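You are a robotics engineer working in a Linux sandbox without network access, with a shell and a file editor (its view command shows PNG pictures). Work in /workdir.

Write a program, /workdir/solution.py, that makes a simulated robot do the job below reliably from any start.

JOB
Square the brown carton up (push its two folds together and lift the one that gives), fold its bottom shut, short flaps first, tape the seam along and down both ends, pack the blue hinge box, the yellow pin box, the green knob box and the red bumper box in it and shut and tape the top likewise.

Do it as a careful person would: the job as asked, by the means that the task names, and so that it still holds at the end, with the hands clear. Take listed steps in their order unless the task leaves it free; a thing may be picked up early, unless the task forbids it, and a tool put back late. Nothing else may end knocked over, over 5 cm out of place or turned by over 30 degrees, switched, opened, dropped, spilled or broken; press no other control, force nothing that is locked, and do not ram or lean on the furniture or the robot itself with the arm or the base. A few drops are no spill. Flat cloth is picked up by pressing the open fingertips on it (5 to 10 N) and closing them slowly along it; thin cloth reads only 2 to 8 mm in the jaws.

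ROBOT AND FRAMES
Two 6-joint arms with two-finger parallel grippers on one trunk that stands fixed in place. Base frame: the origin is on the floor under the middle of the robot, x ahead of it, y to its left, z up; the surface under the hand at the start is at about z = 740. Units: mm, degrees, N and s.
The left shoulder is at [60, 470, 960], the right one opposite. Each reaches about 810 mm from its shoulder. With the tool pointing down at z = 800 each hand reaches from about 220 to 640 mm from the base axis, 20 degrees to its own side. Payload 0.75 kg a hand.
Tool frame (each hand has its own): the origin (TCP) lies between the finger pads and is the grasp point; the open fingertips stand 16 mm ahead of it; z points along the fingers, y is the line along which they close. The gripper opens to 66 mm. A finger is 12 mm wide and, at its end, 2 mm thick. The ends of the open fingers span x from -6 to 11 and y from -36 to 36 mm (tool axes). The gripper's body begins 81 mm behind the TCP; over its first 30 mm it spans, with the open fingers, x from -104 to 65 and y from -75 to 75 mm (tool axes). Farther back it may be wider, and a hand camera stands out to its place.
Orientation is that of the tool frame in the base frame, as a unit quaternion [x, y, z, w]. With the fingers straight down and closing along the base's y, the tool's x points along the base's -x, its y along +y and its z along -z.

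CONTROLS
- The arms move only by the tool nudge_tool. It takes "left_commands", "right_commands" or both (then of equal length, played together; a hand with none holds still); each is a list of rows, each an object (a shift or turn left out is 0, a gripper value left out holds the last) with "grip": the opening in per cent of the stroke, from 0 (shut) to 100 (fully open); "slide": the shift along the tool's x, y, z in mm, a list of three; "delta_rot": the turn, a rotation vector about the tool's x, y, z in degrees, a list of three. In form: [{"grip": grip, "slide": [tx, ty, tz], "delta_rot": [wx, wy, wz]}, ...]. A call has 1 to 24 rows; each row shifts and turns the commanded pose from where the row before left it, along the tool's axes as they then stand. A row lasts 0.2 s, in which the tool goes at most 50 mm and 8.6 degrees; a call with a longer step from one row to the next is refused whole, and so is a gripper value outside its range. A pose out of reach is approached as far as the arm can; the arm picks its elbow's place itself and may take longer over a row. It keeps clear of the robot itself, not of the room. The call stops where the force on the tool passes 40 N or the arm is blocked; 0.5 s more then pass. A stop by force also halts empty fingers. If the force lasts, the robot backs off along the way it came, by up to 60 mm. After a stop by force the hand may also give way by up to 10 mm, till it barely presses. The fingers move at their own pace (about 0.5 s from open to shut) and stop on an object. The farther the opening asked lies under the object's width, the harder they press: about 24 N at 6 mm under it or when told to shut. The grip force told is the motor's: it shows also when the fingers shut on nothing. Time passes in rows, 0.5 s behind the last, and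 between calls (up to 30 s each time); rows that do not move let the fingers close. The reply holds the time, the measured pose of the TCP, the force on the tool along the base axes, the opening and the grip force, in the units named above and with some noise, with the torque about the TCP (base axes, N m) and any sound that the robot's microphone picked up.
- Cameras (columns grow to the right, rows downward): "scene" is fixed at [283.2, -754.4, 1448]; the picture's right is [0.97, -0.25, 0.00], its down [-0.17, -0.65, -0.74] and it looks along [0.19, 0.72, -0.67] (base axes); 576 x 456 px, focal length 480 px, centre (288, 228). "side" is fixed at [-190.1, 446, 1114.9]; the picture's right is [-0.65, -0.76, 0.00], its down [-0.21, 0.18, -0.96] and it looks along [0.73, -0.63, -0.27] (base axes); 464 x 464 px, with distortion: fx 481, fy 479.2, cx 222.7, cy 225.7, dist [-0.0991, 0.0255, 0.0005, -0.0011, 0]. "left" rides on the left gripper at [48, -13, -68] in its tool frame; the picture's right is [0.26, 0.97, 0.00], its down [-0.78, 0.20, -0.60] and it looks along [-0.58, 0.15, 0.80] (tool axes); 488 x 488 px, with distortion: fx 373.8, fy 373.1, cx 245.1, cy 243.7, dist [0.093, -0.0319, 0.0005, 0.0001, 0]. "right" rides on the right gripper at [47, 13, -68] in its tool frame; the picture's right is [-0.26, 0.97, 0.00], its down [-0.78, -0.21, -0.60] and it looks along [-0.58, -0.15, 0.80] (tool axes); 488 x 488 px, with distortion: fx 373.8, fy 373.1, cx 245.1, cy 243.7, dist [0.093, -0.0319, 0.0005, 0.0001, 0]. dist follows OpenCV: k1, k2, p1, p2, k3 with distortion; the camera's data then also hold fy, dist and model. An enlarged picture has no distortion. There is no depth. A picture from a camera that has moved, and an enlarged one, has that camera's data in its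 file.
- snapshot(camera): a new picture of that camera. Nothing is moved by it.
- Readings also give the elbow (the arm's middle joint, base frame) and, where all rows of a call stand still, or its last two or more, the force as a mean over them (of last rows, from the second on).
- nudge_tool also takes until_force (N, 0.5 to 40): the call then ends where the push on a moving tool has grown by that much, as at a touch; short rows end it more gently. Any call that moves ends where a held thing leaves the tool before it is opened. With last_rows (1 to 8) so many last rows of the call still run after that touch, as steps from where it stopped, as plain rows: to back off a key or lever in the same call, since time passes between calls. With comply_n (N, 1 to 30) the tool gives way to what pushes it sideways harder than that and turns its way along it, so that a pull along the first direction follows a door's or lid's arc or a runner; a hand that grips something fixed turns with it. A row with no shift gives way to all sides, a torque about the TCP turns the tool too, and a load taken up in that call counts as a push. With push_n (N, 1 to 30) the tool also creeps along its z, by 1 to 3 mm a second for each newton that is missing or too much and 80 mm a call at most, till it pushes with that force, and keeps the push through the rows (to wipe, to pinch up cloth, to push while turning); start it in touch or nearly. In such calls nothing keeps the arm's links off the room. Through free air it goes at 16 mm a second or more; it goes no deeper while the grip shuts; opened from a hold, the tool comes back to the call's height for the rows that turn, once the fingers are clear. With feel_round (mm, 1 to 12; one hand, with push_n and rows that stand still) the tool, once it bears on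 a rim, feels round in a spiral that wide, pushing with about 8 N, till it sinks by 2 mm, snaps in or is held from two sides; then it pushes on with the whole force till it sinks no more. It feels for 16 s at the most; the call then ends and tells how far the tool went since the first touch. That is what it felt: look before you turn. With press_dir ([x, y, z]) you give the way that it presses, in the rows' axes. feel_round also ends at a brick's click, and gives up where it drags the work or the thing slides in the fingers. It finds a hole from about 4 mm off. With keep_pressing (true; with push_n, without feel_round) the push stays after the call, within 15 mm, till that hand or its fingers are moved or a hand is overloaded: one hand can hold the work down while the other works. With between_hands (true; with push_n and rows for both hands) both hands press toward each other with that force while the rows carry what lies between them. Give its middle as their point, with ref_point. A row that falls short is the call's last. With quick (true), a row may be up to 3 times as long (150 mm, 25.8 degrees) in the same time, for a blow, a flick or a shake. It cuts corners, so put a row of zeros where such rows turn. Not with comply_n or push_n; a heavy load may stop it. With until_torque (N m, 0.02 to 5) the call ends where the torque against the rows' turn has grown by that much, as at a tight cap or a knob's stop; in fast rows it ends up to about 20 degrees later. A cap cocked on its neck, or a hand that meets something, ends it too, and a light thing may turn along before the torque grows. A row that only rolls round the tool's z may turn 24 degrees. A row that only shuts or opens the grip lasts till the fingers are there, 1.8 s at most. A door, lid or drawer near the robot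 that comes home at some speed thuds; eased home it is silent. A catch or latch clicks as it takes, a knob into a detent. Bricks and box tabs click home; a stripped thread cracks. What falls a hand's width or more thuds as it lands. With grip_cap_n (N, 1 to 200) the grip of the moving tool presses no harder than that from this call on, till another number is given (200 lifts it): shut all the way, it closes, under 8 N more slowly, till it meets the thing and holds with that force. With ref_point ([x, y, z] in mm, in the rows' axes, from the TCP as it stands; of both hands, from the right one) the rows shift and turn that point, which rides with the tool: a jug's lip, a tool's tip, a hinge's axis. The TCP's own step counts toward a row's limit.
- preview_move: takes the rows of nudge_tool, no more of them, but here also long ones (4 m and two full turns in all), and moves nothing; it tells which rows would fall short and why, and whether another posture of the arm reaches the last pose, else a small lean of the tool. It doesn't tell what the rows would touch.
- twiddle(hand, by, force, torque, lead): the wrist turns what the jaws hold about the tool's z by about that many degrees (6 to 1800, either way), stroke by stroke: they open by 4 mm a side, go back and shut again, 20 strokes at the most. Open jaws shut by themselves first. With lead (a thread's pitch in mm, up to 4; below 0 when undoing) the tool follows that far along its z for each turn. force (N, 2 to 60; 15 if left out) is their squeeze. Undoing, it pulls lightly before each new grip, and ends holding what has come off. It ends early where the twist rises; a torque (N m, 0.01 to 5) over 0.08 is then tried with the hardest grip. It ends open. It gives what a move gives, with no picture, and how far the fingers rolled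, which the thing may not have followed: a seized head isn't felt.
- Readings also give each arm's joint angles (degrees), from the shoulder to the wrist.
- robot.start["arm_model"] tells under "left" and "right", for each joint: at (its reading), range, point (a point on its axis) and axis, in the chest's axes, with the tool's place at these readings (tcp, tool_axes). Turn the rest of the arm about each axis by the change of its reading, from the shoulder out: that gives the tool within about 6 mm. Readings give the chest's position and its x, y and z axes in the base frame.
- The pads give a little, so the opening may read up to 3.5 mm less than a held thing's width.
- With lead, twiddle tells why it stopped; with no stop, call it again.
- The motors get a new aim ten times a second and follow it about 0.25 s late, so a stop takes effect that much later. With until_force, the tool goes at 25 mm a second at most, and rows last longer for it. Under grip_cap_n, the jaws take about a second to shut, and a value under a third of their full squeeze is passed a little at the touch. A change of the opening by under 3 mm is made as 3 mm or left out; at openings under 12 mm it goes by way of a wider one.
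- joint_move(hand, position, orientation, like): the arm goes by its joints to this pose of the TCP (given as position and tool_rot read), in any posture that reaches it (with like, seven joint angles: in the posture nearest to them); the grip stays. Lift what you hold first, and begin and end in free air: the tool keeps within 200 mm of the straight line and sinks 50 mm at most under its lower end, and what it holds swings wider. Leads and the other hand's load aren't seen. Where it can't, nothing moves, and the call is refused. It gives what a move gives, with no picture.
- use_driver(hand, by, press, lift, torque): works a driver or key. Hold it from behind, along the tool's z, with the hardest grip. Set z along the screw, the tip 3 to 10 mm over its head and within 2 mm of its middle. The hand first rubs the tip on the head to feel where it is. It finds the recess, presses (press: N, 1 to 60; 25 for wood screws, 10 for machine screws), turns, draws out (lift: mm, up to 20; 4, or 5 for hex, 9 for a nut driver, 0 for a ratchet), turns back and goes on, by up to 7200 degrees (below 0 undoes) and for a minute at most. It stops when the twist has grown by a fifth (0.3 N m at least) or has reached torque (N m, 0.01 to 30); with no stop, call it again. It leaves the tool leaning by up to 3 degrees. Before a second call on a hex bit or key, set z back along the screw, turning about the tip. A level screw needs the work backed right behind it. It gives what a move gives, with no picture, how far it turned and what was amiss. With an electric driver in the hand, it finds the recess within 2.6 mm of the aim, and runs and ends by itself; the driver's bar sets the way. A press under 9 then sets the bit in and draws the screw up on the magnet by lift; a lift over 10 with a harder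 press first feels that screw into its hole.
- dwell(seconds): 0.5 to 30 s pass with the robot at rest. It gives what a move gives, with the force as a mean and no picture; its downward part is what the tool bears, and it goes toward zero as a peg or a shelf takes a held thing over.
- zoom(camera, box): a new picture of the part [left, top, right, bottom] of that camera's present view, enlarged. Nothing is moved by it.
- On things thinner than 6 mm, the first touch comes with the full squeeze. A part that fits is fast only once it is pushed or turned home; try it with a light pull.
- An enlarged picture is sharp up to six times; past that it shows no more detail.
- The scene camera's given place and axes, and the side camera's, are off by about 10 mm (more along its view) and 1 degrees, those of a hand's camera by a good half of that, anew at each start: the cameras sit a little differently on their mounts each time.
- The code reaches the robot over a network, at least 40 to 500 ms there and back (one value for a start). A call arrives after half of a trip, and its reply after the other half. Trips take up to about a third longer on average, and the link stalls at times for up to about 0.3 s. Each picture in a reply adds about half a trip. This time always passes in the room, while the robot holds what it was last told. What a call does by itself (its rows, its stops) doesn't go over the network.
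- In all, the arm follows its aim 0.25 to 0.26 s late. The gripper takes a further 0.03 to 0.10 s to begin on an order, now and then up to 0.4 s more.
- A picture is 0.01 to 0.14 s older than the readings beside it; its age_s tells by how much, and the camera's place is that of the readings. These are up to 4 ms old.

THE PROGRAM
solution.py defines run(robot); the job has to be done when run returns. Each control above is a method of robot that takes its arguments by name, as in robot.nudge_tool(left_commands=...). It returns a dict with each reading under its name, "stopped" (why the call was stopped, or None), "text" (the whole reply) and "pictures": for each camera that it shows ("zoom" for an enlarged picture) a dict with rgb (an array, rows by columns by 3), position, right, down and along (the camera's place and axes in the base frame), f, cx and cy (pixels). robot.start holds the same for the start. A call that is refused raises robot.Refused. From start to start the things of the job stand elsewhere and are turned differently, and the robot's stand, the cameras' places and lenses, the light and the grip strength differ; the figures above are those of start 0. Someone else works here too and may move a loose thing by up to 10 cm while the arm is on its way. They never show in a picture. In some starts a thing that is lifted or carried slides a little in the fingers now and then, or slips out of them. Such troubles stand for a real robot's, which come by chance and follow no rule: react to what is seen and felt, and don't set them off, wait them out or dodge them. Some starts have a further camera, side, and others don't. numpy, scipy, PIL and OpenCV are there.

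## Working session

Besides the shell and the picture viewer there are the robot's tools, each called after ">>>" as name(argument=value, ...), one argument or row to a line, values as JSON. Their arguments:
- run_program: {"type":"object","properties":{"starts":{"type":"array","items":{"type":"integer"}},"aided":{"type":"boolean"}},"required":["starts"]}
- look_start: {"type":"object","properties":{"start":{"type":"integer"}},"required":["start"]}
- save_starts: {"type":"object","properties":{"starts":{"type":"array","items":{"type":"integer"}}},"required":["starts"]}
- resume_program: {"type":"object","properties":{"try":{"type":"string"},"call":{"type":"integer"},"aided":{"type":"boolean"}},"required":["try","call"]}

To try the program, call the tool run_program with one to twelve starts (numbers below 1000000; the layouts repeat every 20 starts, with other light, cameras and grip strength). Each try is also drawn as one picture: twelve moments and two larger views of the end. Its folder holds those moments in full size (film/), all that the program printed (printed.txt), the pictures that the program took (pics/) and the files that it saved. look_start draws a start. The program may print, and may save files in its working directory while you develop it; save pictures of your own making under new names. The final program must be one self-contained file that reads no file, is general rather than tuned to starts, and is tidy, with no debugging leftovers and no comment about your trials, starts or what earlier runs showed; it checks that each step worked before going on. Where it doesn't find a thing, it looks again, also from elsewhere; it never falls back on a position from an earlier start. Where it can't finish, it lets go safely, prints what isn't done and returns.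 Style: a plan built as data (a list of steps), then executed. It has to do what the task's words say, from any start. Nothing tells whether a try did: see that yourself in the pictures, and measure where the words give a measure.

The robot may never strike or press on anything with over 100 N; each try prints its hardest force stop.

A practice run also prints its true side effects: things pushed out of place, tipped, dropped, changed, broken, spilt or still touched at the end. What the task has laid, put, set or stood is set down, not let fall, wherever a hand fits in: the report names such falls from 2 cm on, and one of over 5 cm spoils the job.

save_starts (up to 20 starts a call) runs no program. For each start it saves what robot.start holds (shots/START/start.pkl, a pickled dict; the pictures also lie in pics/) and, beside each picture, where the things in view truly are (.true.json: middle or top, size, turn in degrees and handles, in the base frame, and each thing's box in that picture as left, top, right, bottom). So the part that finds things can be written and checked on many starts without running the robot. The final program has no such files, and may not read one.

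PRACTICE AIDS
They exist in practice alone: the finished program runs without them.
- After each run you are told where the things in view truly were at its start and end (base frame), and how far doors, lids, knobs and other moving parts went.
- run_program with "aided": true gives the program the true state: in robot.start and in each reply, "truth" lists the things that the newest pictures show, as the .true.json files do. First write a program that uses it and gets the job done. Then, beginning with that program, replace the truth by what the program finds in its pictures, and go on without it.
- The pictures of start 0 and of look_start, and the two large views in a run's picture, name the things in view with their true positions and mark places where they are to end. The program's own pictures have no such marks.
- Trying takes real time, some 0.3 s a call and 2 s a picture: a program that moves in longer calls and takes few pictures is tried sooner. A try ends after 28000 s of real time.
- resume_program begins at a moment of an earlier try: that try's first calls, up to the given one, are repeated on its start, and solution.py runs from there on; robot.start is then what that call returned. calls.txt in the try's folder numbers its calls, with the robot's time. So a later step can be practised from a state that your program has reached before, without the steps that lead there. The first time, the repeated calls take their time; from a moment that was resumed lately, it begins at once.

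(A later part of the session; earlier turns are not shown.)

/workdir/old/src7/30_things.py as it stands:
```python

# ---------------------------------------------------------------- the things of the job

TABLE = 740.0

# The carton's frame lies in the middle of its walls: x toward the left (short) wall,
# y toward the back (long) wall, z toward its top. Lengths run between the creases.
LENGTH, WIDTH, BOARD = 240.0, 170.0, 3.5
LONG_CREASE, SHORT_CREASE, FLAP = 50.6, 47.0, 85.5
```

```bash
cd /workdir; cat src/55_shut.py src/90_plan.py src/65_pack.py
```

```text
# ---------------------------------------------------------------- folding an end shut

def on_flap(side, angle, radius, gap=0.0):
    """A point on an upper flap's outer face, in the carton's frame, and that face's normal."""
    out = (X, Y, -X, -Y)[side]
    reach, crease = (Carton.FLANK, Carton.LONG_CREASE) if side % 2 else (Carton.END, Carton.SHORT_CREASE)
    normal, along = out * cos(angle) + Z * sin(angle), Z * cos(angle) - out * sin(angle)
    return (reach - Carton.CARD / 2) * out + crease * Z + radius * along + (2 + gap) * normal, normal


def fold_short_flaps(job):
    """Both hands bend the short flaps far past flat, since the card springs back."""
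    rig, carton = job.rig, job.carton

    def push(hand, angle, force=0.0, gap=0.0):
        side = Carton.LEFT if hand == "left" else Carton.RIGHT
        point, normal = on_flap(side, angle, np.interp(angle, (0, 90), (65, 55)), gap)
        along = down(-SIDE[hand] * X, np.interp(angle, (0, 135), (40, 64)))
        return (carton.pose @ fingertip(point, along, Z)).pushing(-force * carton.pose.R @ normal)

    paths = {h: [push(h, 0, 0, 25)] + [push(h, a, 4 * min(1, a / 50)) for a in np.linspace(0, 124, 14)] for h in HANDS}
    for hand in HANDS:
        rig.grip(hand, 0)
        rig.travel(hand, *paths[hand])
    rig.move_both(paths, step=8)
    rig.wait(4)
    note(job, "overbent")
    rig.move_both({h: [push(h, 105), push(h, 85), push(h, 60), push(h, 60).back(90)] for h in HANDS}, step=12)
    carton.upper[[Carton.LEFT, Carton.RIGHT]] = 75
    rig.park("left")
    see(job, job.carton)
    if carton.upper[[Carton.LEFT, Carton.RIGHT]].min() < 55:
        raise Failed("a short flap does not stay folded")


def wedge(job, z):
    """The right hand, fingers down, between the short flaps' edges and beside the far flap's sweep."""
    def pose(z, twist):
        return job.carton.pose @ fingertip(vec(0, 38, z), -Z, rz(twist) @ -Y)

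    room = job.rig.arms["right"].room
    return pose(z, max(range(-12, 13, 2), key=lambda t: min(5, room([pose(175, t), pose(20, t)])) - abs(t) / 20))


def wedge_short_flaps(job):
    """The right hand's jaws open between the short flaps' edges and take them down flat."""
    rig = job.rig
    angle = job.carton.upper[[Carton.LEFT, Carton.RIGHT]].mean()
    depth = 2 + (Carton.END - Carton.CARD / 2 - Carton.FLAP * sin(angle) - 34.5) / 0.445   # the fingers taper
    entry, end = Carton.SHORT_CREASE + Carton.FLAP * cos(angle) - depth, Carton.SHORT_CREASE - 2 - depth
    rig.grip("right", 36)
    rig.travel("right", wedge(job, 175), wedge(job, 20))
    rig.move("right", wedge(job, 100))
    rig.settle(["right"], 1.5)
    rig.move("right", wedge(job, entry), step=10)
    rig.grip("right", 66)
    rig.move("right", *[wedge(job, z).pushing(-3 * Z) for z in (min(entry, end + 9), end)], step=5)
    if rig.width("right") > 63:
        raise Failed("the fingers miss the short flaps' edges")
    rig.grip("right", rig.width("right") + 3)
    job.carton.upper[[Carton.LEFT, Carton.RIGHT]] = 90
    note(job, "wedged")


CRADLE = axes((-0.71, 0.36, -0.6), y=vec(0, 0.857, 0.515))   # one finger on the far flap, one beside the far wall
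UPPER_TIP, LOWER_TIP = vec(3, 34, 16), vec(3, -34, 16)


def far_radius(angle):
    """The finger starts near the flap's edge and slides inward, so that the other one clears the wall."""
    return np.interp(angle, (20, 55, 85), (72, 61, 55))


def push_far(pose, angle, force=0.0, gap=0.0, inward=0.0):
    point, _ = on_flap(Carton.FAR, angle, far_radius(angle), gap)
    _, normal = on_flap(Carton.FAR, angle - np.interp(angle, (10, 30, 75, 90), (0, 6, 6, 0)), 0)
    return (pose @ Pose(point + 55 * X - CRADLE @ UPPER_TIP, CRADLE)).pushing(pose.R @ (inward * Y - force * normal))


def push_near(pose, angle, force=0.0, gap=0.0):
    point, _ = on_flap(Carton.NEAR, angle, np.interp(angle, (35, 90), (75, 53)), gap)
    _, normal = on_flap(Carton.NEAR, min(90, angle + 18), 0)
    return (pose @ fingertip(point - 45 * X, -Z, X, -1)).pushing(-force * pose.R @ normal)


def hold_seam(pose, up=0.0, force=0.0, x=45.0):
    """The left hand's open fingers, one on each long flap."""
    return (pose @ fingertip(vec(x, 0, Carton.LID + up), down(-X, 40), Z)).pushing(-force * Z)


def flap_angle(side, tip):
    """How far a long flap is folded that a fingertip (in the carton's frame) lies on."""
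    return atan2(Carton.FLANK - tip[1] * (1 if side == Carton.NEAR else -1), tip[2] - Carton.LONG_CREASE)


def fold_far_flap(job):
    """The left hand folds the far flap, while the right hand keeps the carton from sliding."""
    rig, pose = job.rig, job.carton.pose
    rig.grip("left", 66)
    rig.travel("left", push_far(pose, 0, gap=25), *[push_far(pose, a) for a in np.linspace(0, 90, 7)])
    rig.move("left", push_far(pose, 0), step=8)
    angle, torque = 0.0, 460.0
    for _ in range(14):
        goal = min(angle + 12, 88)
        rig.move("left", *[push_far(pose, a, torque / far_radius(a) * min(1, a / 10))
                           for a in np.linspace(angle, goal, 4)[1:]], step=7)
        angle = max(0, flap_angle(Carton.FAR, pose.inv()(rig.pose("left")(UPPER_TIP))))
        note(job, f"goal {goal:.0f} felt {angle:.0f} torque {torque:.0f} tip {pose.inv()(rig.pose('left')(UPPER_TIP))}")
        if angle >= 80:
            break
        torque = np.clip(torque + np.clip((goal - angle - 1) * 12, -60, 90), 250, 850)
    else:
        raise Failed("the far flap does not fold")
    rig.move("left", push_far(pose, 90, 12, inward=1), step=6)
    rig.grip("right", 40)
    rig.move("right", wedge(job, 55), wedge(job, 175), step=15)
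    note(job, "wedge out", "right")
    job.carton.upper[Carton.FAR] = 90
    see(job, job.carton)
    job.carton.pose = pose


def hold_flaps(job):
    rig, pose = job.rig, job.carton.pose
    if not job.flaps_held:
        rig.grip("left", 66)
        rig.travel("left", hold_seam(pose, 35, x=50), hold_seam(pose))
        rig.move("left", hold_seam(pose, 8), hold_seam(pose), hold_seam(pose, force=18), step=6)
        job.flaps_held = True


def fold_near_flap(job):
    """The right hand folds the near flap against the left hand, which then holds both down."""
    rig, carton = job.rig, job.carton
    first = carton.pose

    def felt():   # the left hand's lower finger lies on the far wall
        carton.pose = first + first.R[:, 1] * (first.inv()(rig.pose("left")(LOWER_TIP))[1] + Carton.FLANK + 2)
        return carton.pose

    pose = felt()
    rig.grip("right", 66)
    rig.travel("right", push_near(pose, 0, gap=22) + 50 * Z, *[push_near(pose, a) for a in np.linspace(0, 90, 7)])
    rig.move("right", push_near(pose, 0, gap=22), push_near(pose, 0), step=10)
    angle, force = 0.0, 6.0
    for _ in range(12):
        goal = min(angle + 15, 90)
        path = [push_near(pose, a, force * min(1, a / 10)) for a in np.linspace(angle, goal, 4)[1:]]
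        rig.move_both({"right": path,
                       "left": [push_far(first, 90, 12, inward=1.5 - p.force @ first.R[:, 1]) for p in path]}, step=7)
        pose = felt()
        angle = max(0, flap_angle(Carton.NEAR, pose.inv()(rig.pose("right")(LOWER_TIP))))
        note(job, f"goal {goal:.0f} felt {angle:.0f} force {force:.1f}")
        if angle >= 80:
            break
        force = np.clip(force + np.clip((goal - angle - 3) * 0.1, -1, 1), 5, 11)
    else:
        raise Failed("the near flap does not fold")
    rig.move_both({"right": [push_near(pose, 90, 16)], "left": [push_far(first, 90, 9, inward=1)]}, step=5)
    pose, carton.upper[Carton.NEAR] = felt(), 90
    rig.move("left", push_far(pose, 90), *[push_far(pose, 90, gap=gap) - 20 * pose.R[:, 1] for gap in (25, 60)], step=10)
    note(job, "left off")
    hold_flaps(job)
    rig.move("right", push_near(pose, 90), push_near(pose, 90, gap=50), step=10)
    see(job, job.carton)
    if max(carton.pose.inv()(rig.pose("left")([UPPER_TIP, LOWER_TIP]))[:, 2]) > Carton.LID + 14:
        job.flaps_held = False
        raise Failed("the long flaps do not lie flat")


# ---------------------------------------------------------------- the plan

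class Job:
    """What the steps know and hand on."""

    def __init__(self, robot):
        self.rig = Rig(robot)
        self.carton = Carton(placed(0, 0, TABLE + 6.5, 90, -90), Carton.FLAT)
        self.gun = Gun(Pose((TABLE + Gun.HEIGHT) * Z))
        self.gun_home = None   # where the gun lay
        self.hold = None       # the gun's pose in the right tool's frame, while it is held
        self.flaps_held = False   # by the left hand, till the tape holds them
        self.boxes = {name: Box(name, *facts) for name, *facts in BOXES}
        self.rig.blocks.update(FURNITURE)


def get_ready(job):
    rig = job.rig
    for hand in HANDS:
        rig.jump(hand, rig.PARKED[hand])
    views = survey(rig)
    pairs = match_views(views)
    if min(fit_joint_zeros(rig, views, pairs).values()) < 100:
        raise Failed("the hand cameras see too little to set the arms by")
    spots = matched_spots(views, pairs)
    lift = (TABLE - table_height(spots)) * Z
    rig.shift(lift)
    note(job, f"lift {lift[2]:.1f}")
    rig.blocks["board"] = standing_board(spots + lift)
    things = [job.carton, job.gun, *job.boxes.values()]
    find(job, things)
    rig.blocks.update({thing.name: thing for thing in things})


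def look_at_carton(job):
    see(job, job.carton)


def shut_and_tape(end):
    return [[(f"hold the {end}'s short flaps flat", wedge_short_flaps),
             (f"fold the {end}'s far flap", fold_far_flap),
             (f"fold the {end}'s near flap", fold_near_flap)],
            [(f"hold the {end} shut", hold_flaps),
             ("take the tape gun", take_gun),
             (f"tape the {end}'s first end", tape_first_end),
             (f"tape the {end}'s seam", tape_seam),
             (f"tape the {end}'s last end", tape_last_end),
             ("put the tape gun back", put_gun_back),
             (f"check the {end}'s tape", check_tape)],
            [("see that the tape gun lies where it did", check_gun)]]


FLAT_PLACE = placed(381, -245, TABLE + 6.5, 90, -90)
ATTEMPTS = 4

# Stages of steps (what, function, arguments); when a step fails, its stage is begun again.
PLAN = [
    [("set the arms and find the things", get_ready)],
    [("square the carton up", square_up, FLAT_PLACE)],
    [("stand it bottom up", stand_up, placed(385, -170, TABLE + Carton.RIM, 90))],
    [("fold the bottom's short flaps", fold_short_flaps)],
    [("turn the carton for taping", drag, placed(385, -185, 0, 130))],
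    *shut_and_tape("bottom"),
    [("lay the carton on its side", tip_over, placed(440, -230, TABLE + Carton.FLANK, 105, -90))],
    [("stand it on its bottom", raise_up, placed(394, -203, TABLE + Carton.LID, 130))],
    [("bring the carton into place", drag, placed(398, -203, 0, 130))],
    *[[(f"fetch the {name}", fetch_box, name), (f"pack the {name}", pack_box, name)] for name, *_ in BOXES],
    [("look at the packed carton", look_at_carton), ("fold the top's short flaps", fold_short_flaps)],
    *shut_and_tape("top"),
]


def let_go(job):
    """Put the gun back and draw the hands away; the left one stays if the flaps need it."""
    rig = job.rig
    if job.hold and rig.width("right") > Gun.breadth - 8:
        with suppress(Failed):
            put_gun_back(job)
    elif job.hold:
        job.hold, job.gun.pose, rig.blocks[Gun.name] = None, rig.pose("right") @ job.hold, job.gun
        job.gun.rest()
        rig.load["right"], rig.held["right"], rig.point["right"] = (0.0, np.zeros(3)), [], np.zeros(3)
    for hand, busy in (("right", job.hold), ("left", job.flaps_held)):
        if not busy and not rig.parked(hand):
            with suppress(Failed):
                rig.grip(hand, max(40, rig.width(hand) - 12 * (50 < rig.width(hand) < 62)), grip_cap_n=200)
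                rig.back_off(hand)
                rig.park(hand)


def attempt(job, stage, again):
    """Go through a stage's steps; True if they all worked."""
    what = "look at the carton"
    try:
        if again and Carton.name in job.rig.blocks:
            look_at_carton(job)
        for what, step, *arguments in stage:
            step(job, *arguments)
    except (Failed, job.rig.robot.Refused) as why:
        print(f"Could not {what}: {why}.")
        let_go(job)
        return False
    return True


def run(robot):
    job = Job(robot)
    for number, stage in enumerate(PLAN):
        if not any(attempt(job, stage, again) for again in range(ATTEMPTS)):
            job.flaps_held = False
            let_go(job)
            print("Not done:", "; ".join(what for stage in PLAN[number:] for what, *_ in stage))
            return
    print("Done: the carton is packed and taped at both ends.")


# ---------------------------------------------------------------- packing

RELAY = vec(222, -62, 0)   # beside the carton's left end, where both hands reach


def box_grasp(box, camera, lean):
    return fingertip((box.size[2] - 17) * Z, ry(lean) @ -Z, camera * X)


def box_way(job, hand, box, heading, lift, way, grasps):
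    """The handiest grasp on a box, and the tool's poses that lift the box and take it along this way."""
    if box.pose.R[:, 0] @ heading < 0:
        box.pose = box.pose @ Pose(R=rz(180))
    ways = [(grasp, [pose @ grasp for pose in (box.pose, box.pose + lift * Z, *way)]) for grasp in grasps]
    return max(ways, key=lambda way: min(20, job.rig.arms[hand].room(way[1])))


def way_to_relay(job, box):
    spot = Pose(at_level(job.carton.pose(RELAY), TABLE - 1), job.carton.pose.R)
    return box_way(job, "left", box, Y, 65, [spot + 75 * Z, spot + 20 * Z, spot],
                   [box_grasp(box, 1, lean) for lean in (15, 25, 35)])


def way_into_carton(job, box):
    (x, y), carton = box.seat, job.carton.pose
    tilt = 14 * np.sign(y)   # so that the hand clears the long flaps
    way = [carton @ Pose((x, y * share, Carton.FLOOR - 1.5 + up + box.breadth / 2 * abs(sin(tilt * share))), rx(tilt * share))
           for up, share in ((208, 0), (123, 0), (65, 0), (47, 1), (0, 1))]
    return box_way(job, "right", box, carton.R[:, 0], 215, way, [box_grasp(box, -1, -11 * np.sign(x))])


def move_box(job, hand, box, find_way, paces):
    """Grip a box and take it along its way; if the hand is held up, it puts the box back. Returns the way."""
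    rig = job.rig
    grasp = take(job, hand, box, lambda: find_way(job, box), min(66, box.breadth + 18), 14)
    way = find_way(job, box)[1]
    try:
        for reached, (pose, step) in enumerate(zip(way[1:], paces)):
            rig.move(hand, pose, step=step, swing=4 + step / 12)
            if rig.width(hand) < box.breadth - 8:
                raise Failed(f"the {box.name} has slipped out")
            if step > paces[min(reached + 1, len(paces) - 1)]:
                rig.settle([hand], 1.5)
        note(job, "set down")
    except Failed:
        if rig.width(hand) > box.breadth - 8:
            rig.move(hand, *way[reached::-1], step=15, swing=5)
        raise
    finally:
        box.pose, rig.blocks[box.name] = rig.pose(hand) @ grasp.inv(), box
        box.rest()
        rig.grip(hand, box.breadth + 8, grip_cap_n=200)
    return way


def fetch_box(job, name):
    """The left hand brings a box to where the right one can take it."""
    rig, box = job.rig, job.boxes[name]
    if rig.arms["right"].room(way_into_carton(job, box)[1]) < 5:
        way = move_box(job, "left", box, way_to_relay, (25, 25, 25, 6))
        rig.move("left", way[-1] + 80 * Z, step=25)
        rig.park("left")


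def pack_box(job, name):
    rig, box = job.rig, job.boxes[name]
    way = move_box(job, "right", box, way_into_carton, (35, 35, 35, 10, 10, 10))
    del rig.blocks[name]
    rig.move("right", *way[:1:-1], step=15, swing=5)
    note(job, "out", "right")
```

```bash
cd /workdir; cat src/60_tape.py src/30_things.py
```

```text
# ---------------------------------------------------------------- taping

TAIL = 45.0   # how far the tape goes down each end
CLIMB, PLUMB, DESCENT = -12.0, 10.0, 60.0   # the gun's lean on the first end, on the seam and on the last end


def gun_over(carton, x, up, lean):
    """The gun's pose with its roller over the seam's line, so far above the shut end."""
    R = ry(lean) @ np.column_stack([-Z, -X, Y])
    return carton @ Pose(vec(x, 0, Carton.LID + up) - R @ Gun.ROLLER, R)


def gun_ways(job, lying):
    """The tool's poses that raise the lying gun on its head, and those that carry it to the carton."""
    grasp, ways = job.hold.inv() if job.hold else Gun.GRASP, []
    over = gun_over(job.carton.pose, -175, -52, CLIMB)(grasp.p)
    for swing in (100, 70, 40, -100, -70):
        rising = []
        for angle in (0, 10, 20, 30, 40, 48, 55, 62, 70):
            pose = lying.turned(lying.R[:, 1] * angle, lying(vec(153, 0, -Gun.HEIGHT)))
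            pose = pose + (lying(grasp.p) - pose(grasp.p)) * (1, 1, 0)
            rising.append(pose.turned(Z * swing * angle / 70, pose(grasp.p)) @ grasp)
        first, last = lying.yaw + swing, job.carton.pose.yaw + 90 - 360 * (swing < 0)
        carried = [Pose(rising[-1].p + 60 * Z + share * (over - rising[-1].p - 60 * Z),
                        axes(rz(first + (last - first) * (0.1 + 0.9 * share)) @ X, x=-Z) @ grasp.R)
                   for share in np.linspace(0, 1, 7)]
        ways.append((job.rig.arms["right"].room(rising + carried), rising, carried))
    return max(ways, key=lambda way: way[0])[1:]


def take_gun(job):
    rig, gun = job.rig, job.gun
    take(job, "right", gun, lambda: (Gun.GRASP, sum(gun_ways(job, gun.pose), [])), 50, 200)
    gun.rest()
    job.hold = Gun.GRASP.inv()
    job.gun_home = job.gun_home or gun.pose
    rising, carried = gun_ways(job, gun.pose)
    rig.wait()
    see_roller(job)
    rig.load["right"] = (2.0, np.zeros(3))
    rig.move("right", *rising[1:], step=12, swing=4)
    see_roller(job)
    rig.load["right"] = (Gun.WEIGHT, job.hold(Gun.BALANCE))
    rig.held["right"] = [np.c_[job.hold(Gun.BALLS[:, :3]), Gun.BALLS[:, 3]]]
    rig.move("right", *carried, step=20, swing=6)
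    see_roller(job)


def roll(job, x, up, lean, along=0.0, press=0.0):
    """The tool's pose that has the roller at a place, pushing along the seam and down.

    The gun twists between the soft pads, so the hand turns past it by as much.
    """
    pose = job.carton.pose
    gun, force = gun_over(pose, x, up, lean), pose.R @ vec(along, 0, -press)
    tool = gun @ job.hold.inv()
    job.rig.point["right"] = job.hold(Gun.ROLLER)
    torque = np.cross(gun(Gun.ROLLER) - tool.p, force) + np.cross(gun(Gun.BALANCE) - tool.p, Gun.WEIGHT * Z)
    return tool.turned(gun.R[:, 2] * (torque @ gun.R[:, 2]) / 120, tool.p).pushing(force)


def pin(pose, up=0.0, force=0.0, along=0.0):
    """The left hand's shut fingers on the far flap, out of the gun's way."""
    tool = fingertip(vec(80, -66, Carton.LID + up), down(rz(-55) @ -X, 30), Z)
    return (pose @ tool).pushing(pose.R @ vec(along, 0, -force))


def unrolling(rig):
    """Whether tape was heard to come off the roll, without tearing."""
    sounds = rig.heard()
    return "rip" in sounds and "snap" not in sounds


def tape_first_end(job):
    """Roll up the right end wall."""
    rig, carton, wall = job.rig, job.carton, -Carton.END - Gun.ROLLER_RADIUS
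    holding = rig.aimed("left").pushing(-24 * Z)
    for force in (5.5, 7.5, 9):
        rig.move("right", roll(job, wall - 15, -TAIL, CLIMB), step=8)
        rig.settle(["right"], 1.5)
        rig.heard()
        rig.move_both({"right": [roll(job, wall, -TAIL, CLIMB), roll(job, wall, -TAIL, CLIMB, force)],
                       "left": [holding, holding.pushing(holding.force - 3 * carton.pose.R[:, 0])]}, step=3)
        rig.move("right", roll(job, wall, 10 - TAIL, CLIMB, force), step=5)
        x, _, up = see_roller(job)
        taken = "rip" in rig.heard()
        if taken:
            rig.move("right", roll(job, wall, 8 - TAIL - up, CLIMB, force), step=6)
            rig.heard()
            note(job, "wall top", "right")
        carton.pose = carton.pose @ Pose(max(0, x - wall) * X)   # it may slide under the push
        if taken:
            break
        rig.move_both({"right": [roll(job, wall - 15, 10 - TAIL, CLIMB)], "left": [holding]}, step=8)
    else:
        raise Failed("the tape does not take on the first end")
    way = ((-138, 4, CLIMB), (-139, 25, CLIMB), (-130, 35, 0), (-112, 30, PLUMB))
    rig.move_both({"right": [roll(job, *place) for place in way], "left": [holding] * 4}, step=8)


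def roll_along(job, x):
    job.rig.move("right", roll(job, x, Gun.ROLLER_RADIUS, PLUMB, 0.5, 9), step=8)
    return norm((see_roller(job) - (x, 0, Gun.ROLLER_RADIUS)) / (20, 25, 9)) < 1


def tape_seam(job):
    """Roll along the seam; once the tape holds the flaps, the left hand makes way."""
    rig, pose = job.rig, job.carton.pose
    for x in (-112, -102):
        rig.move("right", roll(job, x, 30, PLUMB), step=8)
        see_roller(job)
        rig.move("right", roll(job, x, 24, PLUMB))
        rig.settle(["right"], 1.5)
        rig.move("right", roll(job, x, Gun.ROLLER_RADIUS, PLUMB), step=4)
        if roll_along(job, x + 2):
            break
        rig.move("right", roll(job, -139, 10, PLUMB), roll(job, -139, 30, PLUMB), step=8)
    if not (roll_along(job, -45) and unrolling(rig)):
        raise Failed("the tape does not take on the seam")
    holding, job.flaps_held = rig.aimed("left"), False
    rig.move("left", holding.pushing(0 * Z), holding + 25 * Z, step=8)
    note(job, "left off", "left")
    rig.grip("left", 0)
    rig.travel("left", pin(pose, 30), pin(pose))
    rig.move("left", pin(pose, 5), pin(pose), pin(pose, force=14), step=6)
    if not all(roll_along(job, x) and unrolling(rig) for x in (30, 112)):
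        raise Failed("the roller leaves the seam")
    note(job, "rolled", "left")


def tape_last_end(job):
    """Roll down the left end wall and tilt the blade into the tape."""
    rig, carton, pose = job.rig, job.carton, job.carton.pose
    rig.move("right", *[roll(job, *place) for place in ((114, 14, PLUMB), (124, 28, 15), (150, 24, 35), (158, -16, DESCENT))],
             step=10, swing=5)
    see_roller(job)
    aim = -16
    rig.move_both({"right": [roll(job, 130, aim, DESCENT), roll(job, 130, aim, DESCENT, -5.5)],
                   "left": [pin(pose, force=18), pin(pose, force=22, along=3)]}, step=4)
    for _ in range(3):
        x, _, up = see_roller(job)
        if up < 4 - TAIL:
            break
        aim -= up + TAIL
        rig.move("right", roll(job, 130, aim, DESCENT, -5.5), step=6)
    if not unrolling(rig):
        raise Failed("the tape does not take on the last end")
    carton.pose = pose @ Pose((x - Carton.END - Gun.ROLLER_RADIUS) * X)
    for x, lean in ((138, 32), (138, 24), (134, 20)):
        rig.move("right", roll(job, x, -TAIL, lean, -4), step=6, swing=3)
        note(job, "cut", "right")
        if "snap" in rig.heard():
            break
    else:
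        raise Failed("the blade does not cut the tape")
    rig.move_both({"right": [roll(job, 146, -TAIL, 30), roll(job, 180, 8 - TAIL, 25), roll(job, 180, 40, 10)],
                   "left": [pin(pose, force=12)] * 3}, step=15)
    rig.move("left", pin(pose), pin(pose, 40), step=10)
    carton.taped = True
    rig.park("left")


def lift_gun_off(job):
    """If the gun is at the carton, take it back over the top to the right end."""
    gun = job.carton.pose.inv() @ job.rig.aimed("right") @ job.hold
    (x, y, up), lean = gun(Gun.ROLLER) - Carton.LID * Z, atan2(-gun.R[0, 0], -gun.R[2, 0])
    if abs(x) > 195 or abs(y) > 50:
        return
    way = [(-175, max(up, -TAIL), CLIMB)] if x < -130 else [(x, 50, lean), (min(x, 100), 50, 0), (-175, 50, CLIMB)]
    if x > 130 and up < 30:
        way[:1] = [(180, up + 8, lean), (180, 40, 10)]
    job.rig.move("right", *[roll(job, *place) for place in way], step=25)


def put_gun_back(job):
    """Go back along the way that the gun came, from wherever on it the hand is."""
    rig = job.rig
    lift_gun_off(job)
    fit_hold(job, rig.look("right"))
    rising, carried = gun_ways(job, job.gun_home)
    way = [*rising, rising[-1] + 15 * Z, *carried]
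    here = np.argmin([norm(rig.aimed("right").gap(pose)) for pose in way])
    rig.point["right"] = np.zeros(3)
    if here >= len(rising):
        rig.move("right", *way[here:len(rising) - 1:-1], step=25, swing=6)
        rig.move("right", rising[-1], step=10)
    rig.load["right"], rig.held["right"] = (2.0, np.zeros(3)), []
    rig.move("right", *rising[here::-1], step=12, swing=4)
    rig.load["right"] = (0.0, np.zeros(3))
    rig.move("right", rising[0])
    note(job, "down", "right")
    rig.grip("right", 50)
    job.hold, job.gun.pose, rig.blocks[Gun.name] = None, job.gun_home, job.gun
    rig.move("right", rising[0].back(90), step=15)


def check_gun(job):
    shift, twist = see(job, job.gun).gap(job.gun_home)
    note(job, f"gun back {shift:.0f} mm {twist:.0f} deg")
    if shift > 35 or twist > 20:
        take_gun(job)
        put_gun_back(job)
        raise Failed("the tape gun did not lie where it was")


def tape_shows(picture, carton, points):
    """Whether most of these points of the seam's line are redder than the card on both sides."""
    middle, *sides = [picture.redness(carton.pose(points + y * Y)) for y in (0, 40, -40)]
    return (middle > np.max(sides, 0) + 0.08).mean() > 0.7


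def check_tape(job):
    """Look at both ends; the tape has to show along the seam and down each of them."""
    carton = job.carton
    for hand in ("right", "left"):
        end = SIDE[hand] * (Carton.END - 0.7)
        seam = np.linspace((0, 0, Carton.LID), (0.9 * end, 0, Carton.LID), 8)
        tail = np.linspace((end, 0, Carton.LID - 12), (end, 0, Carton.LID - 32), 5)
        eyes = []
        for _ in range(3):
            picture = look_at(job.rig, hand, carton.pose(np.vstack([seam[::2], tail])), eyes, distance=380)
            if picture and recognise(picture, carton) and all(tape_shows(picture, carton, p) for p in (seam, tail)):
                break
        else:
            raise Failed(f"the tape does not show at the {hand} end")
    job.rig.park("left")


# ---------------------------------------------------------------- the things of the job

TABLE = 740.0
BOARD = TABLE + 9   # the top of the board that the boxes wait on


def cuboid(low, high):
    """A solid as (its middle, its half sizes), from two corners."""
    return Pose((vec(*low) + high) / 2), (vec(*high) - low) / 2


def ring(centre, radius, count):
    """The sides of a polygon that stands for a level circle."""
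    points = np.array([centre + rz(a) @ X * radius * (1 + 3.3 / count ** 2) for a in np.linspace(0, 360, count + 1)])
    return np.stack([points[:-1], points[1:]], 1)


class Thing:
    """Something that is made of cuboids."""
    name = tint = None
    turns = range(0, 360, 8)   # in which it is sought when it is lost
    plain = 0.15               # how well it must fit a picture to count as seen

    def __init__(self, pose, *parts):
        self.pose, self.parts = pose, parts

    def solids(self):
        """The room that it takes."""
        return [(self.pose @ middle, half) for middle, half in self.parts]

    def body(self):
        """The cuboids that show in a picture."""
        return self.solids()

    def lines(self):
        return edges(self.body())

    def spots(self):
        """Points at which it shows its tint."""
        return np.vstack([pose(half * list(product((-0.6, 0, 0.6), (-0.6, 0, 0.6), [1]))) for pose, half in self.body()])

    def spread(self):
        """By about how much a fit may change it, in the terms of `moved`."""
        return vec(10, 10, 2.5, 0.4, 0.4, 5)

    def hinges(self):
        return []

    def moved(self, change):
        """A copy, shifted and turned about its origin by so much along the base's axes."""
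        thing = copy(self)
        thing.pose = Pose(self.pose.p + change[:3], turn(change[3:6]) @ self.pose.R)
        return thing


class Carton(Thing):
    """The carton's walls and flaps.

    Its frame lies in the middle of the walls: z toward the end that is worked on,
    x toward the left (short) wall, y toward the near (long) wall.
    """
    SIDES = LEFT, NEAR, RIGHT, FAR = range(4)
    HALF_LENGTH, HALF_WIDTH, CARD = 120.0, 85.0, 3.5   # the first two to the walls' inner faces
    LONG_CREASE, SHORT_CREASE, FLAP = 50.6, 47.0, 85.5
    END = HALF_LENGTH + CARD            # outer face of a short wall
    FLANK = HALF_WIDTH + CARD           # outer face of a long wall
    LID = LONG_CREASE + CARD / 2        # outer face of a shut end
    FLOOR = -SHORT_CREASE + CARD / 2    # inner face of the shut lower end
    RIM = LONG_CREASE + FLAP            # edge of an unfolded long flap
    FLAT = 88.0                         # the skew of the flat carton
    name, tint, turns, plain = "carton", "brown", range(-48, 49, 6), 0.125
    taped = False                       # its upper end

    def __init__(self, pose, skew=0.0, upper=(0, 0, 0, 0), lower=0.0):
        super().__init__(pose)
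        self.skew = skew
        self.upper, self.lower = vec(*upper), lower   # how far the flaps are folded in; 90 where they are held flat

    def solids(self):
        short = (self.HALF_LENGTH * X, rz(-self.skew) @ X, self.HALF_WIDTH, self.SHORT_CREASE)
        long = (self.HALF_WIDTH * rz(-self.skew) @ Y, Y, self.HALF_LENGTH, self.LONG_CREASE)
        solids = []
        for (middle, out, half, crease), sign, upper in zip((short, long) * 2, (1, 1, -1, -1), self.upper):
            wall = self.pose @ Pose(sign * (middle + out * self.CARD / 2), axes(Z, y=sign * out))
            solids.append((wall, vec(half, self.CARD / 2, crease)))
            for end, angle in ((wall, upper), (wall @ Pose(R=ry(180)), self.lower)):
                solids.append((end @ Pose(crease * Z, rx(angle)) @ Pose(self.FLAP / 2 * Z),
                               vec(half - 3, self.CARD / 2, self.FLAP / 2)))
        return solids

    def body(self):
        strip, half = cuboid((-self.HALF_LENGTH, -24, self.LID), (self.HALF_LENGTH, 24, self.LID + 2))
        return self.solids() + [(self.pose @ strip, half)] * self.taped

    def spots(self):
        return np.array([pose(vec(0.6 * half[0], 0, -0.4 * half[2])) for pose, half in self.solids()])

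    @property
    def lying(self):
        return self.pose.R[2, 1] < -0.7

    def rest(self):
        """Take the small tilts out that a fit leaves, and set it on the table."""
        self.skew = self.FLAT if self.skew > 84 else self.skew
        height = self.CARD + self.HALF_WIDTH * cos(self.skew) if self.lying else self.LID if self.lower else self.RIM
        self.pose = placed(*self.pose.p[:2], TABLE + height, self.pose.yaw, -90 * self.lying)

    def hinges(self):
        """Those that are free to spring, by their places in a change; folded flaps keep it square."""
        if not self.upper.any():
            return [] if self.lower else [6]
        return [7 + side for side in self.SIDES if self.upper[side] % 90]

    def bent(self, hinge):
        now = np.r_[self.skew, self.upper][hinge - 6]
        angles = range(-30, 90, 2) if hinge == 6 else np.clip(now + np.arange(-30, 31, 3), 2, 88)
        return [self.moved((angle - now) * (np.arange(11) == hinge)) for angle in angles]

    def spread(self):
        return np.r_[super().spread(), 0.6 if self.skew > 80 else 2, 4, 4, 4, 4]

    def moved(self, change):
        """The change may go on with that of the skew and those of the upper flaps."""
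        carton = super().moved(change)
        if len(change) > 6:
            carton.skew = self.skew + change[6]
            carton.upper = np.where(self.upper % 90, np.clip(self.upper + change[7:], 1, 89), self.upper)
            if self.lying:   # the wall that it lies on stays where it is
                carton.pose = carton.pose @ Pose(self.HALF_WIDTH * (rz(-self.skew) - rz(-carton.skew)) @ Y)
        return carton


class Gun(Thing):
    """The tape gun; in its frame x runs along the handle to the head and z is up as it lies."""
    HEIGHT = 29.0
    ROLLER, ROLLER_RADIUS = vec(141.5, -48.5, 0), 12.0
    HUB = vec(37.5, 12, 22)   # the middle of the roll's upper face
    name, tint, breadth = "tape gun", "red", 22.0
    WEIGHT, BALANCE = 3.5, vec(30, 0, 0)
    BALLS = np.array([(36, 13.5, 0, 62), (143.5, -46.5, 0, 30), (95, -25, 0, 40),
                      (-100, -15, 0, 25), (-140, -15, 0, 25)])
    GRASP = Pose((-42, -15, 0), axes(vec(1, 0, -1), x=Z))   # the tool's pose on the handle

    def __init__(self, pose):
        super().__init__(pose, cuboid((-153, -27, -29), (-18, -2, 15)), cuboid((-18, -63, -29), (155, 68, 29)))

    def rest(self):
        self.pose = placed(*self.pose.p[:2], TABLE + self.HEIGHT, self.pose.yaw)

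    def body(self):
        middle, half = cuboid((-151, -25.5, -14), (-22.5, -4.5, 13))
        return [(self.pose @ middle, half)]

    def lines(self):
        rings = [ring(self.HUB, 37, 12), ring(self.HUB, 53.7, 16), ring(self.ROLLER + 23 * Z, 12, 6)]
        return np.vstack([super().lines(), self.pose(np.vstack(rings))])

    def spots(self):
        return self.pose([*ring(self.HUB, 24, 4)[:, 0], *[(x, -15, 5) for x in (-135, -100, -70, -40)]])


class Handle(Thing):
    """What the hand's camera sees of the gun that it holds; the frame has the gun's axes and lies at the grasp."""
    tint = "red"
    SIDES = [[(-99.6, -25.6, 6.5), (-27.3, -25.6, 6.5)], [(-27.3, -4.3, 8.5), (-99.6, -4.3, 8.5)]]
    END = [[(-24.1, -24.7, 8.1), (-20.9, -20.9, 9.9)], [(-21.3, -19, 9.9), (-21.3, -10.7, 9.9)],
           [(-21.2, -8.9, 10.3), (-24.3, -5.4, 9.6)]]   # short but telling, so it counts three times
    OUTLINE = np.vstack([ring(Gun.HUB, 37.5, 48)[20:31], ring(Gun.HUB - 2 * Z, 37.5, 48)[20:31],
                         ring(Gun.HUB - 1.9 * Z, 53.35, 48)[20:32],
                         ring(Gun.HUB - 49.3 * Z, 53.35, 48)[[21, 22, 23, 29, 30, 31]],
                         SIDES, END, END, END]) - Gun.GRASP.p

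    def lines(self):
        return self.pose(self.OUTLINE)

    def spots(self):
        return self.pose([(x, 0, 10) for x in (-20, -10, 0, 10)])

    def spread(self):
        return vec(4, 1, 3, 2, 2, 2)


class Box(Thing):
    """One of the boxes to pack; its frame lies in the middle of its underside, x along its length."""
    turns, plain = range(0, 180, 10), 0.12

    def __init__(self, name, size, seat):
        self.name, self.size, self.tint = name, vec(*size), name.split()[0]
        self.breadth = size[1]
        self.seat = seat   # its place on the carton's floor
        super().__init__(Pose(BOARD * Z), (Pose(size[2] / 2 * Z), self.size / 2))

    def spread(self):
        return vec(8, 8, 4, 0.4, 0.4, 6)

    def rest(self):
        self.pose = placed(*self.pose.p[:2], np.clip(self.pose.p[2], TABLE, BOARD), self.pose.yaw)


BOXES = [("blue hinge box", (95, 50, 40), (30, -36)),
         ("yellow pin box", (70, 45, 30), (-62, 34)),
         ("green knob box", (80, 45, 40), (28, 35)),
         ("red bumper box", (70, 45, 25), (-62, -33))]

FURNITURE = {"table": Thing(Pose(), cuboid((255, -900, 0), (1100, 400, TABLE))),
             "stand": Thing(Pose(), cuboid((-400, -330, 0), (185, 330, 840)))}
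```

```bash
cd /workdir; cut -c1-220 runs/089_start6/notes.txt | head -60
```

```text
== 0 set the arms and find the things
   calibrated {'left': 354,'right': 2084} [ 3.1  3.1 -5.3 -0.8 -1.8  5.8] [-3.1 -0.1 -0.3 -2.8  1.  10.2]
#42 lift 4.5 | d[-227,0,-460] r[0,-1,0] k88 u[0,0,0,0]
   board [594,-475,691] [801,-25,1023]
#45 saw blue q0.19 at[399,193,749] 99 err[32,-4,0] -6.6
#45 saw yellow q0.20 at[421,74,749] 101 err[23,-13,0] -5.1
#45 saw green q0.16 at[491,209,749] 99 err[37,-13,0] -6.6
#45 saw red q0.16 at[512,91,749] 101 err[27,-20,0] -5.1
#49 saw carton q0.20 at[481,-251,746] 85 err[21,-24,-1] -6.3 k88/88 u[0,0,0,0]/[0,0,0,0]
#52 saw tape q0.28 at[465,-567,769] -2 err[-2,-34,0] -6.1
-- 01.ck call 53 96s peak16 [460,-227,747] yaw91 k88 u[0,0,0,0]
== 1 square the carton up
#56 saw carton q0.20 at[484,-251,746] 86 moved[3,0] 1 err[24,-24,0] -5.6 k88/88 u[0,0,0,0]/[0,0,0,0]
#64 slid Le[10,-4,8] f[-11,17,16] w0 Re[5,4,7] f[-1,0,-17] w0 | d[20,-1,115] r[0,-7,0] k88 u[0,0,0,0]
#71 saw carton q0.25 at[392,-237,746] 87 moved[11,8] -3 err[21,-14,0] -5.9 k88/88 u[0,0,0,0]/[0,0,0,0]
#78 slid Le[20,0,8] f[8,-25,-33] w0 Re[5,6,7] f[-1,-3,-16] w0 | d[12,-1,26] r[0,-9,0] k88 u[0,0,0,0]
#85 saw carton q0.25 at[386,-238,746] 90 moved[5,7] -0 err[21,-14,0] -5.9 k88/88 u[0,0,0,0]/[0,0,0,0]
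#90 touch firm Le[0,-2,5] f[2,-2,-12] w0 Re[0,-3,8] f[8,4,-26] w64 | d[9,-1,20] r[0,-6,0] k88 u[0,0,0,0]
#91 touch light Le[0,-3,4] f[3,-3,-7] w0 Re[-1,-2,7] f[8,3,-22] w64 | d[9,-1,20] r[0,-6,0] k88 u[0,0,0,0]
   #97 STOPPED: stopped in row 5 (left hand): the force on the tool passed its limit at 40 N (the readings are from after the stop); the commanded pose is now the measured one
FAILED 1 square the carton up at #97: stopped in row 5 (left hand): the force on the tool passed its limit at 40 N (the readings are from after the stop); the commanded pose is now the measured one
#97 let go
#97 failed Le[0,0,0] f[1,-2,-8] w0 Re[0,0,0] f[0,0,-6] w66 | d[12,-4,17] r[0,-6,1] k88 u[0,0,0,0]
#105 let go done | d[-19,-1,13] r[0,-7,0] k88 u[0,0,0,0]
#108 saw carton q0.25 at[391,-270,746] 91 moved[5,-32] 2 err[18,-14,0] -5.7 k88/88 u[0,0,0,0]/[0,0,0,0]
#111 saw carton q0.21 at[395,-274,746] 91 moved[4,-4] -0 err[22,-18,-1] -6.0 k88/88 u[0,0,0,0]/[0,0,0,0]
== 1 square the carton up
#114 saw carton q0.23 at[395,-274,746] 91 moved[0,0] 0 err[22,-18,-1] -5.9 k88/88 u[0,0,0,0]/[0,0,0,0]
#122 slid Le[2,-4,8] f[1,-1,-12] w0 Re[4,-1,7] f[-1,4,-17] w0 | d[44,-1,35] r[0,-4,0] k88 u[0,0,0,0]
#128 saw carton q0.25 at[379,-243,746] 89 moved[-2,2] -1 err[21,-13,0] -5.9 k88/88 u[0,0,0,0]/[0,0,0,0]
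#133 touch firm Le[-1,-2,7] f[2,-2,-10] w0 Re[3,1,8] f[5,1,-26] w64 | d[11,-1,21] r[0,-6,0] k88 u[0,0,0,0]
#134 touch light Le[-1,-2,6] f[2,-2,-9] w0 Re[3,1,7] f[3,0,-17] w65 | d[11,-1,21] r[0,-6,0] k88 u[0,0,0,0]
   #140 STOPPED: stopped in row 5 (left hand): the force on the tool passed its limit at 40 N (the readings are from after the stop); the commanded pose is now the measured one
FAILED 1 square the carton up at #140: stopped in row 5 (left hand): the force on the tool passed its limit at 40 N (the readings are from after the stop); the commanded pose is now the measured one
#140 let go
#140 failed Le[0,0,0] f[1,-2,-8] w0 Re[0,0,0] f[0,0,-6] w66 | d[11,-1,19] r[0,-6,0] k88 u[0,0,0,0]
#148 let go done | d[-16,-1,17] r[0,-6,0] k88 u[0,0,0,0]
#151 saw carton q0.26 at[380,-272,746] 90 moved[1,-29] 0 err[18,-13,0] -5.8 k88/88 u[0,0,0,0]/[0,0,0,0]
== 1 square the carton up
#154 saw carton q0.25 at[381,-272,746] 89 moved[1,0] -0 err[18,-14,0] -5.8 k88/88 u[0,0,0,0]/[0,0,0,0]
#162 slid Le[1,-5,9] f[1,0,-11] w0 Re[4,1,7] f[5,5,-25] w0 | d[36,-1,17] r[0,-6,0] k88 u[0,0,0,0]
#168 saw carton q0.25 at[385,-249,746] 90 moved[4,-4] -0 err[20,-14,0] -6.0 k88/88 u[0,0,0,0]/[0,0,0,0]
#173 touch firm Le[1,-2,11] f[3,-4,-14] w0 Re[1,1,8] f[5,1,-20] w64 | d[12,0,20] r[0,-6,0] k88 u[0,0,0,0]
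#174 touch light Le[1,-2,10] f[2,-4,-10] w0 Re[1,1,7] f[4,1,-15] w64 | d[11,0,20] r[0,-6,0] k88 u[0,0,0,0]
#180 opening: nearer -6.6 of 18.6 raised [8.7 6. ] Le[-18,-16,8] f[1,-2,0] w0 Re[-1,17,0] f[2,-1,-2] w66 | d[56,0,27] r[0,-5,0] k88 u[0,0,0,0]
#186 saw carton q0.23 at[388,-198,746] 86 moved[3,51] -3 err[26,-15,0] -6.1 k88/88 u[0,0,0,0]/[0,0,0,0]
#189 saw carton q0.22 at[385,-200,746] 86 moved[-3,-2] -0 err[22,-17,0] -6.4 k88/88 u[0,0,0,0]/[0,0,0,0]
#192 saw carton q0.22 at[389,-200,746] 86 moved[5,0] 0 err[27,-17,0] -6.4 k88/88 u[0,0,0,0]/[0,0,0,0]
#199 slid Le[4,-1,8] f[0,-4,-10] w0 Re[2,6,7] f[0,-3,-15] w0 | d[-27,-1,28] r[0,-11,0] k88 u[0,0,0,0]
#205 saw carton q0.25 at[380,-238,746] 91 moved[-1,7] 1 err[21,-13,0] -5.9 k88/88 u[0,0,0,0]/[0,0,0,0]
#210 touch firm Le[-3,-1,5] f[3,-4,-10] w0 Re[1,1,8] f[5,1,-21] w64 | d[14,-1,21] r[0,-6,0] k88 u[0,0,0,0]
#211 touch light Le[-3,-1,4] f[3,-4,-6] w0 Re[1,1,7] f[3,1,-17] w65 | d[14,-1,21] r[0,-6,0] k88 u[0,0,0,0]
   #217 STOPPED: stopped in row 5 (left hand): the force on the tool passed its limit at 40 N (the readings are from after the stop); the commanded pose is now the measured one
FAILED 1 square the carton up at #217: stopped in row 5 (left hand): the force on the tool passed its limit at 40 N (the readings are from after the stop); the commanded pose is now the measured one
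#217 let go
#217 failed Le[0,0,0] f[1,-2,-9] w0 Re[0,0,0] f[0,0,-6] w66 | d[13,-1,19] r[0,-7,0] k88 u[0,0,0,0]
#225 let go done | d[-11,-1,16] r[0,-7,0] k88 u[0,0,0,0]
#228 saw carton q0.25 at[383,-262,746] 92 moved[3,-24] 1 err[18,-13,0] -5.9 k88/88 u[0,0,0,0]/[0,0,0,0]
== 1 square the carton up
#231 saw carton q0.24 at[383,-263,746] 92 moved[1,-1] -0 err[19,-14,0] -6.0 k88/88 u[0,0,0,0]/[0,0,0,0]
```

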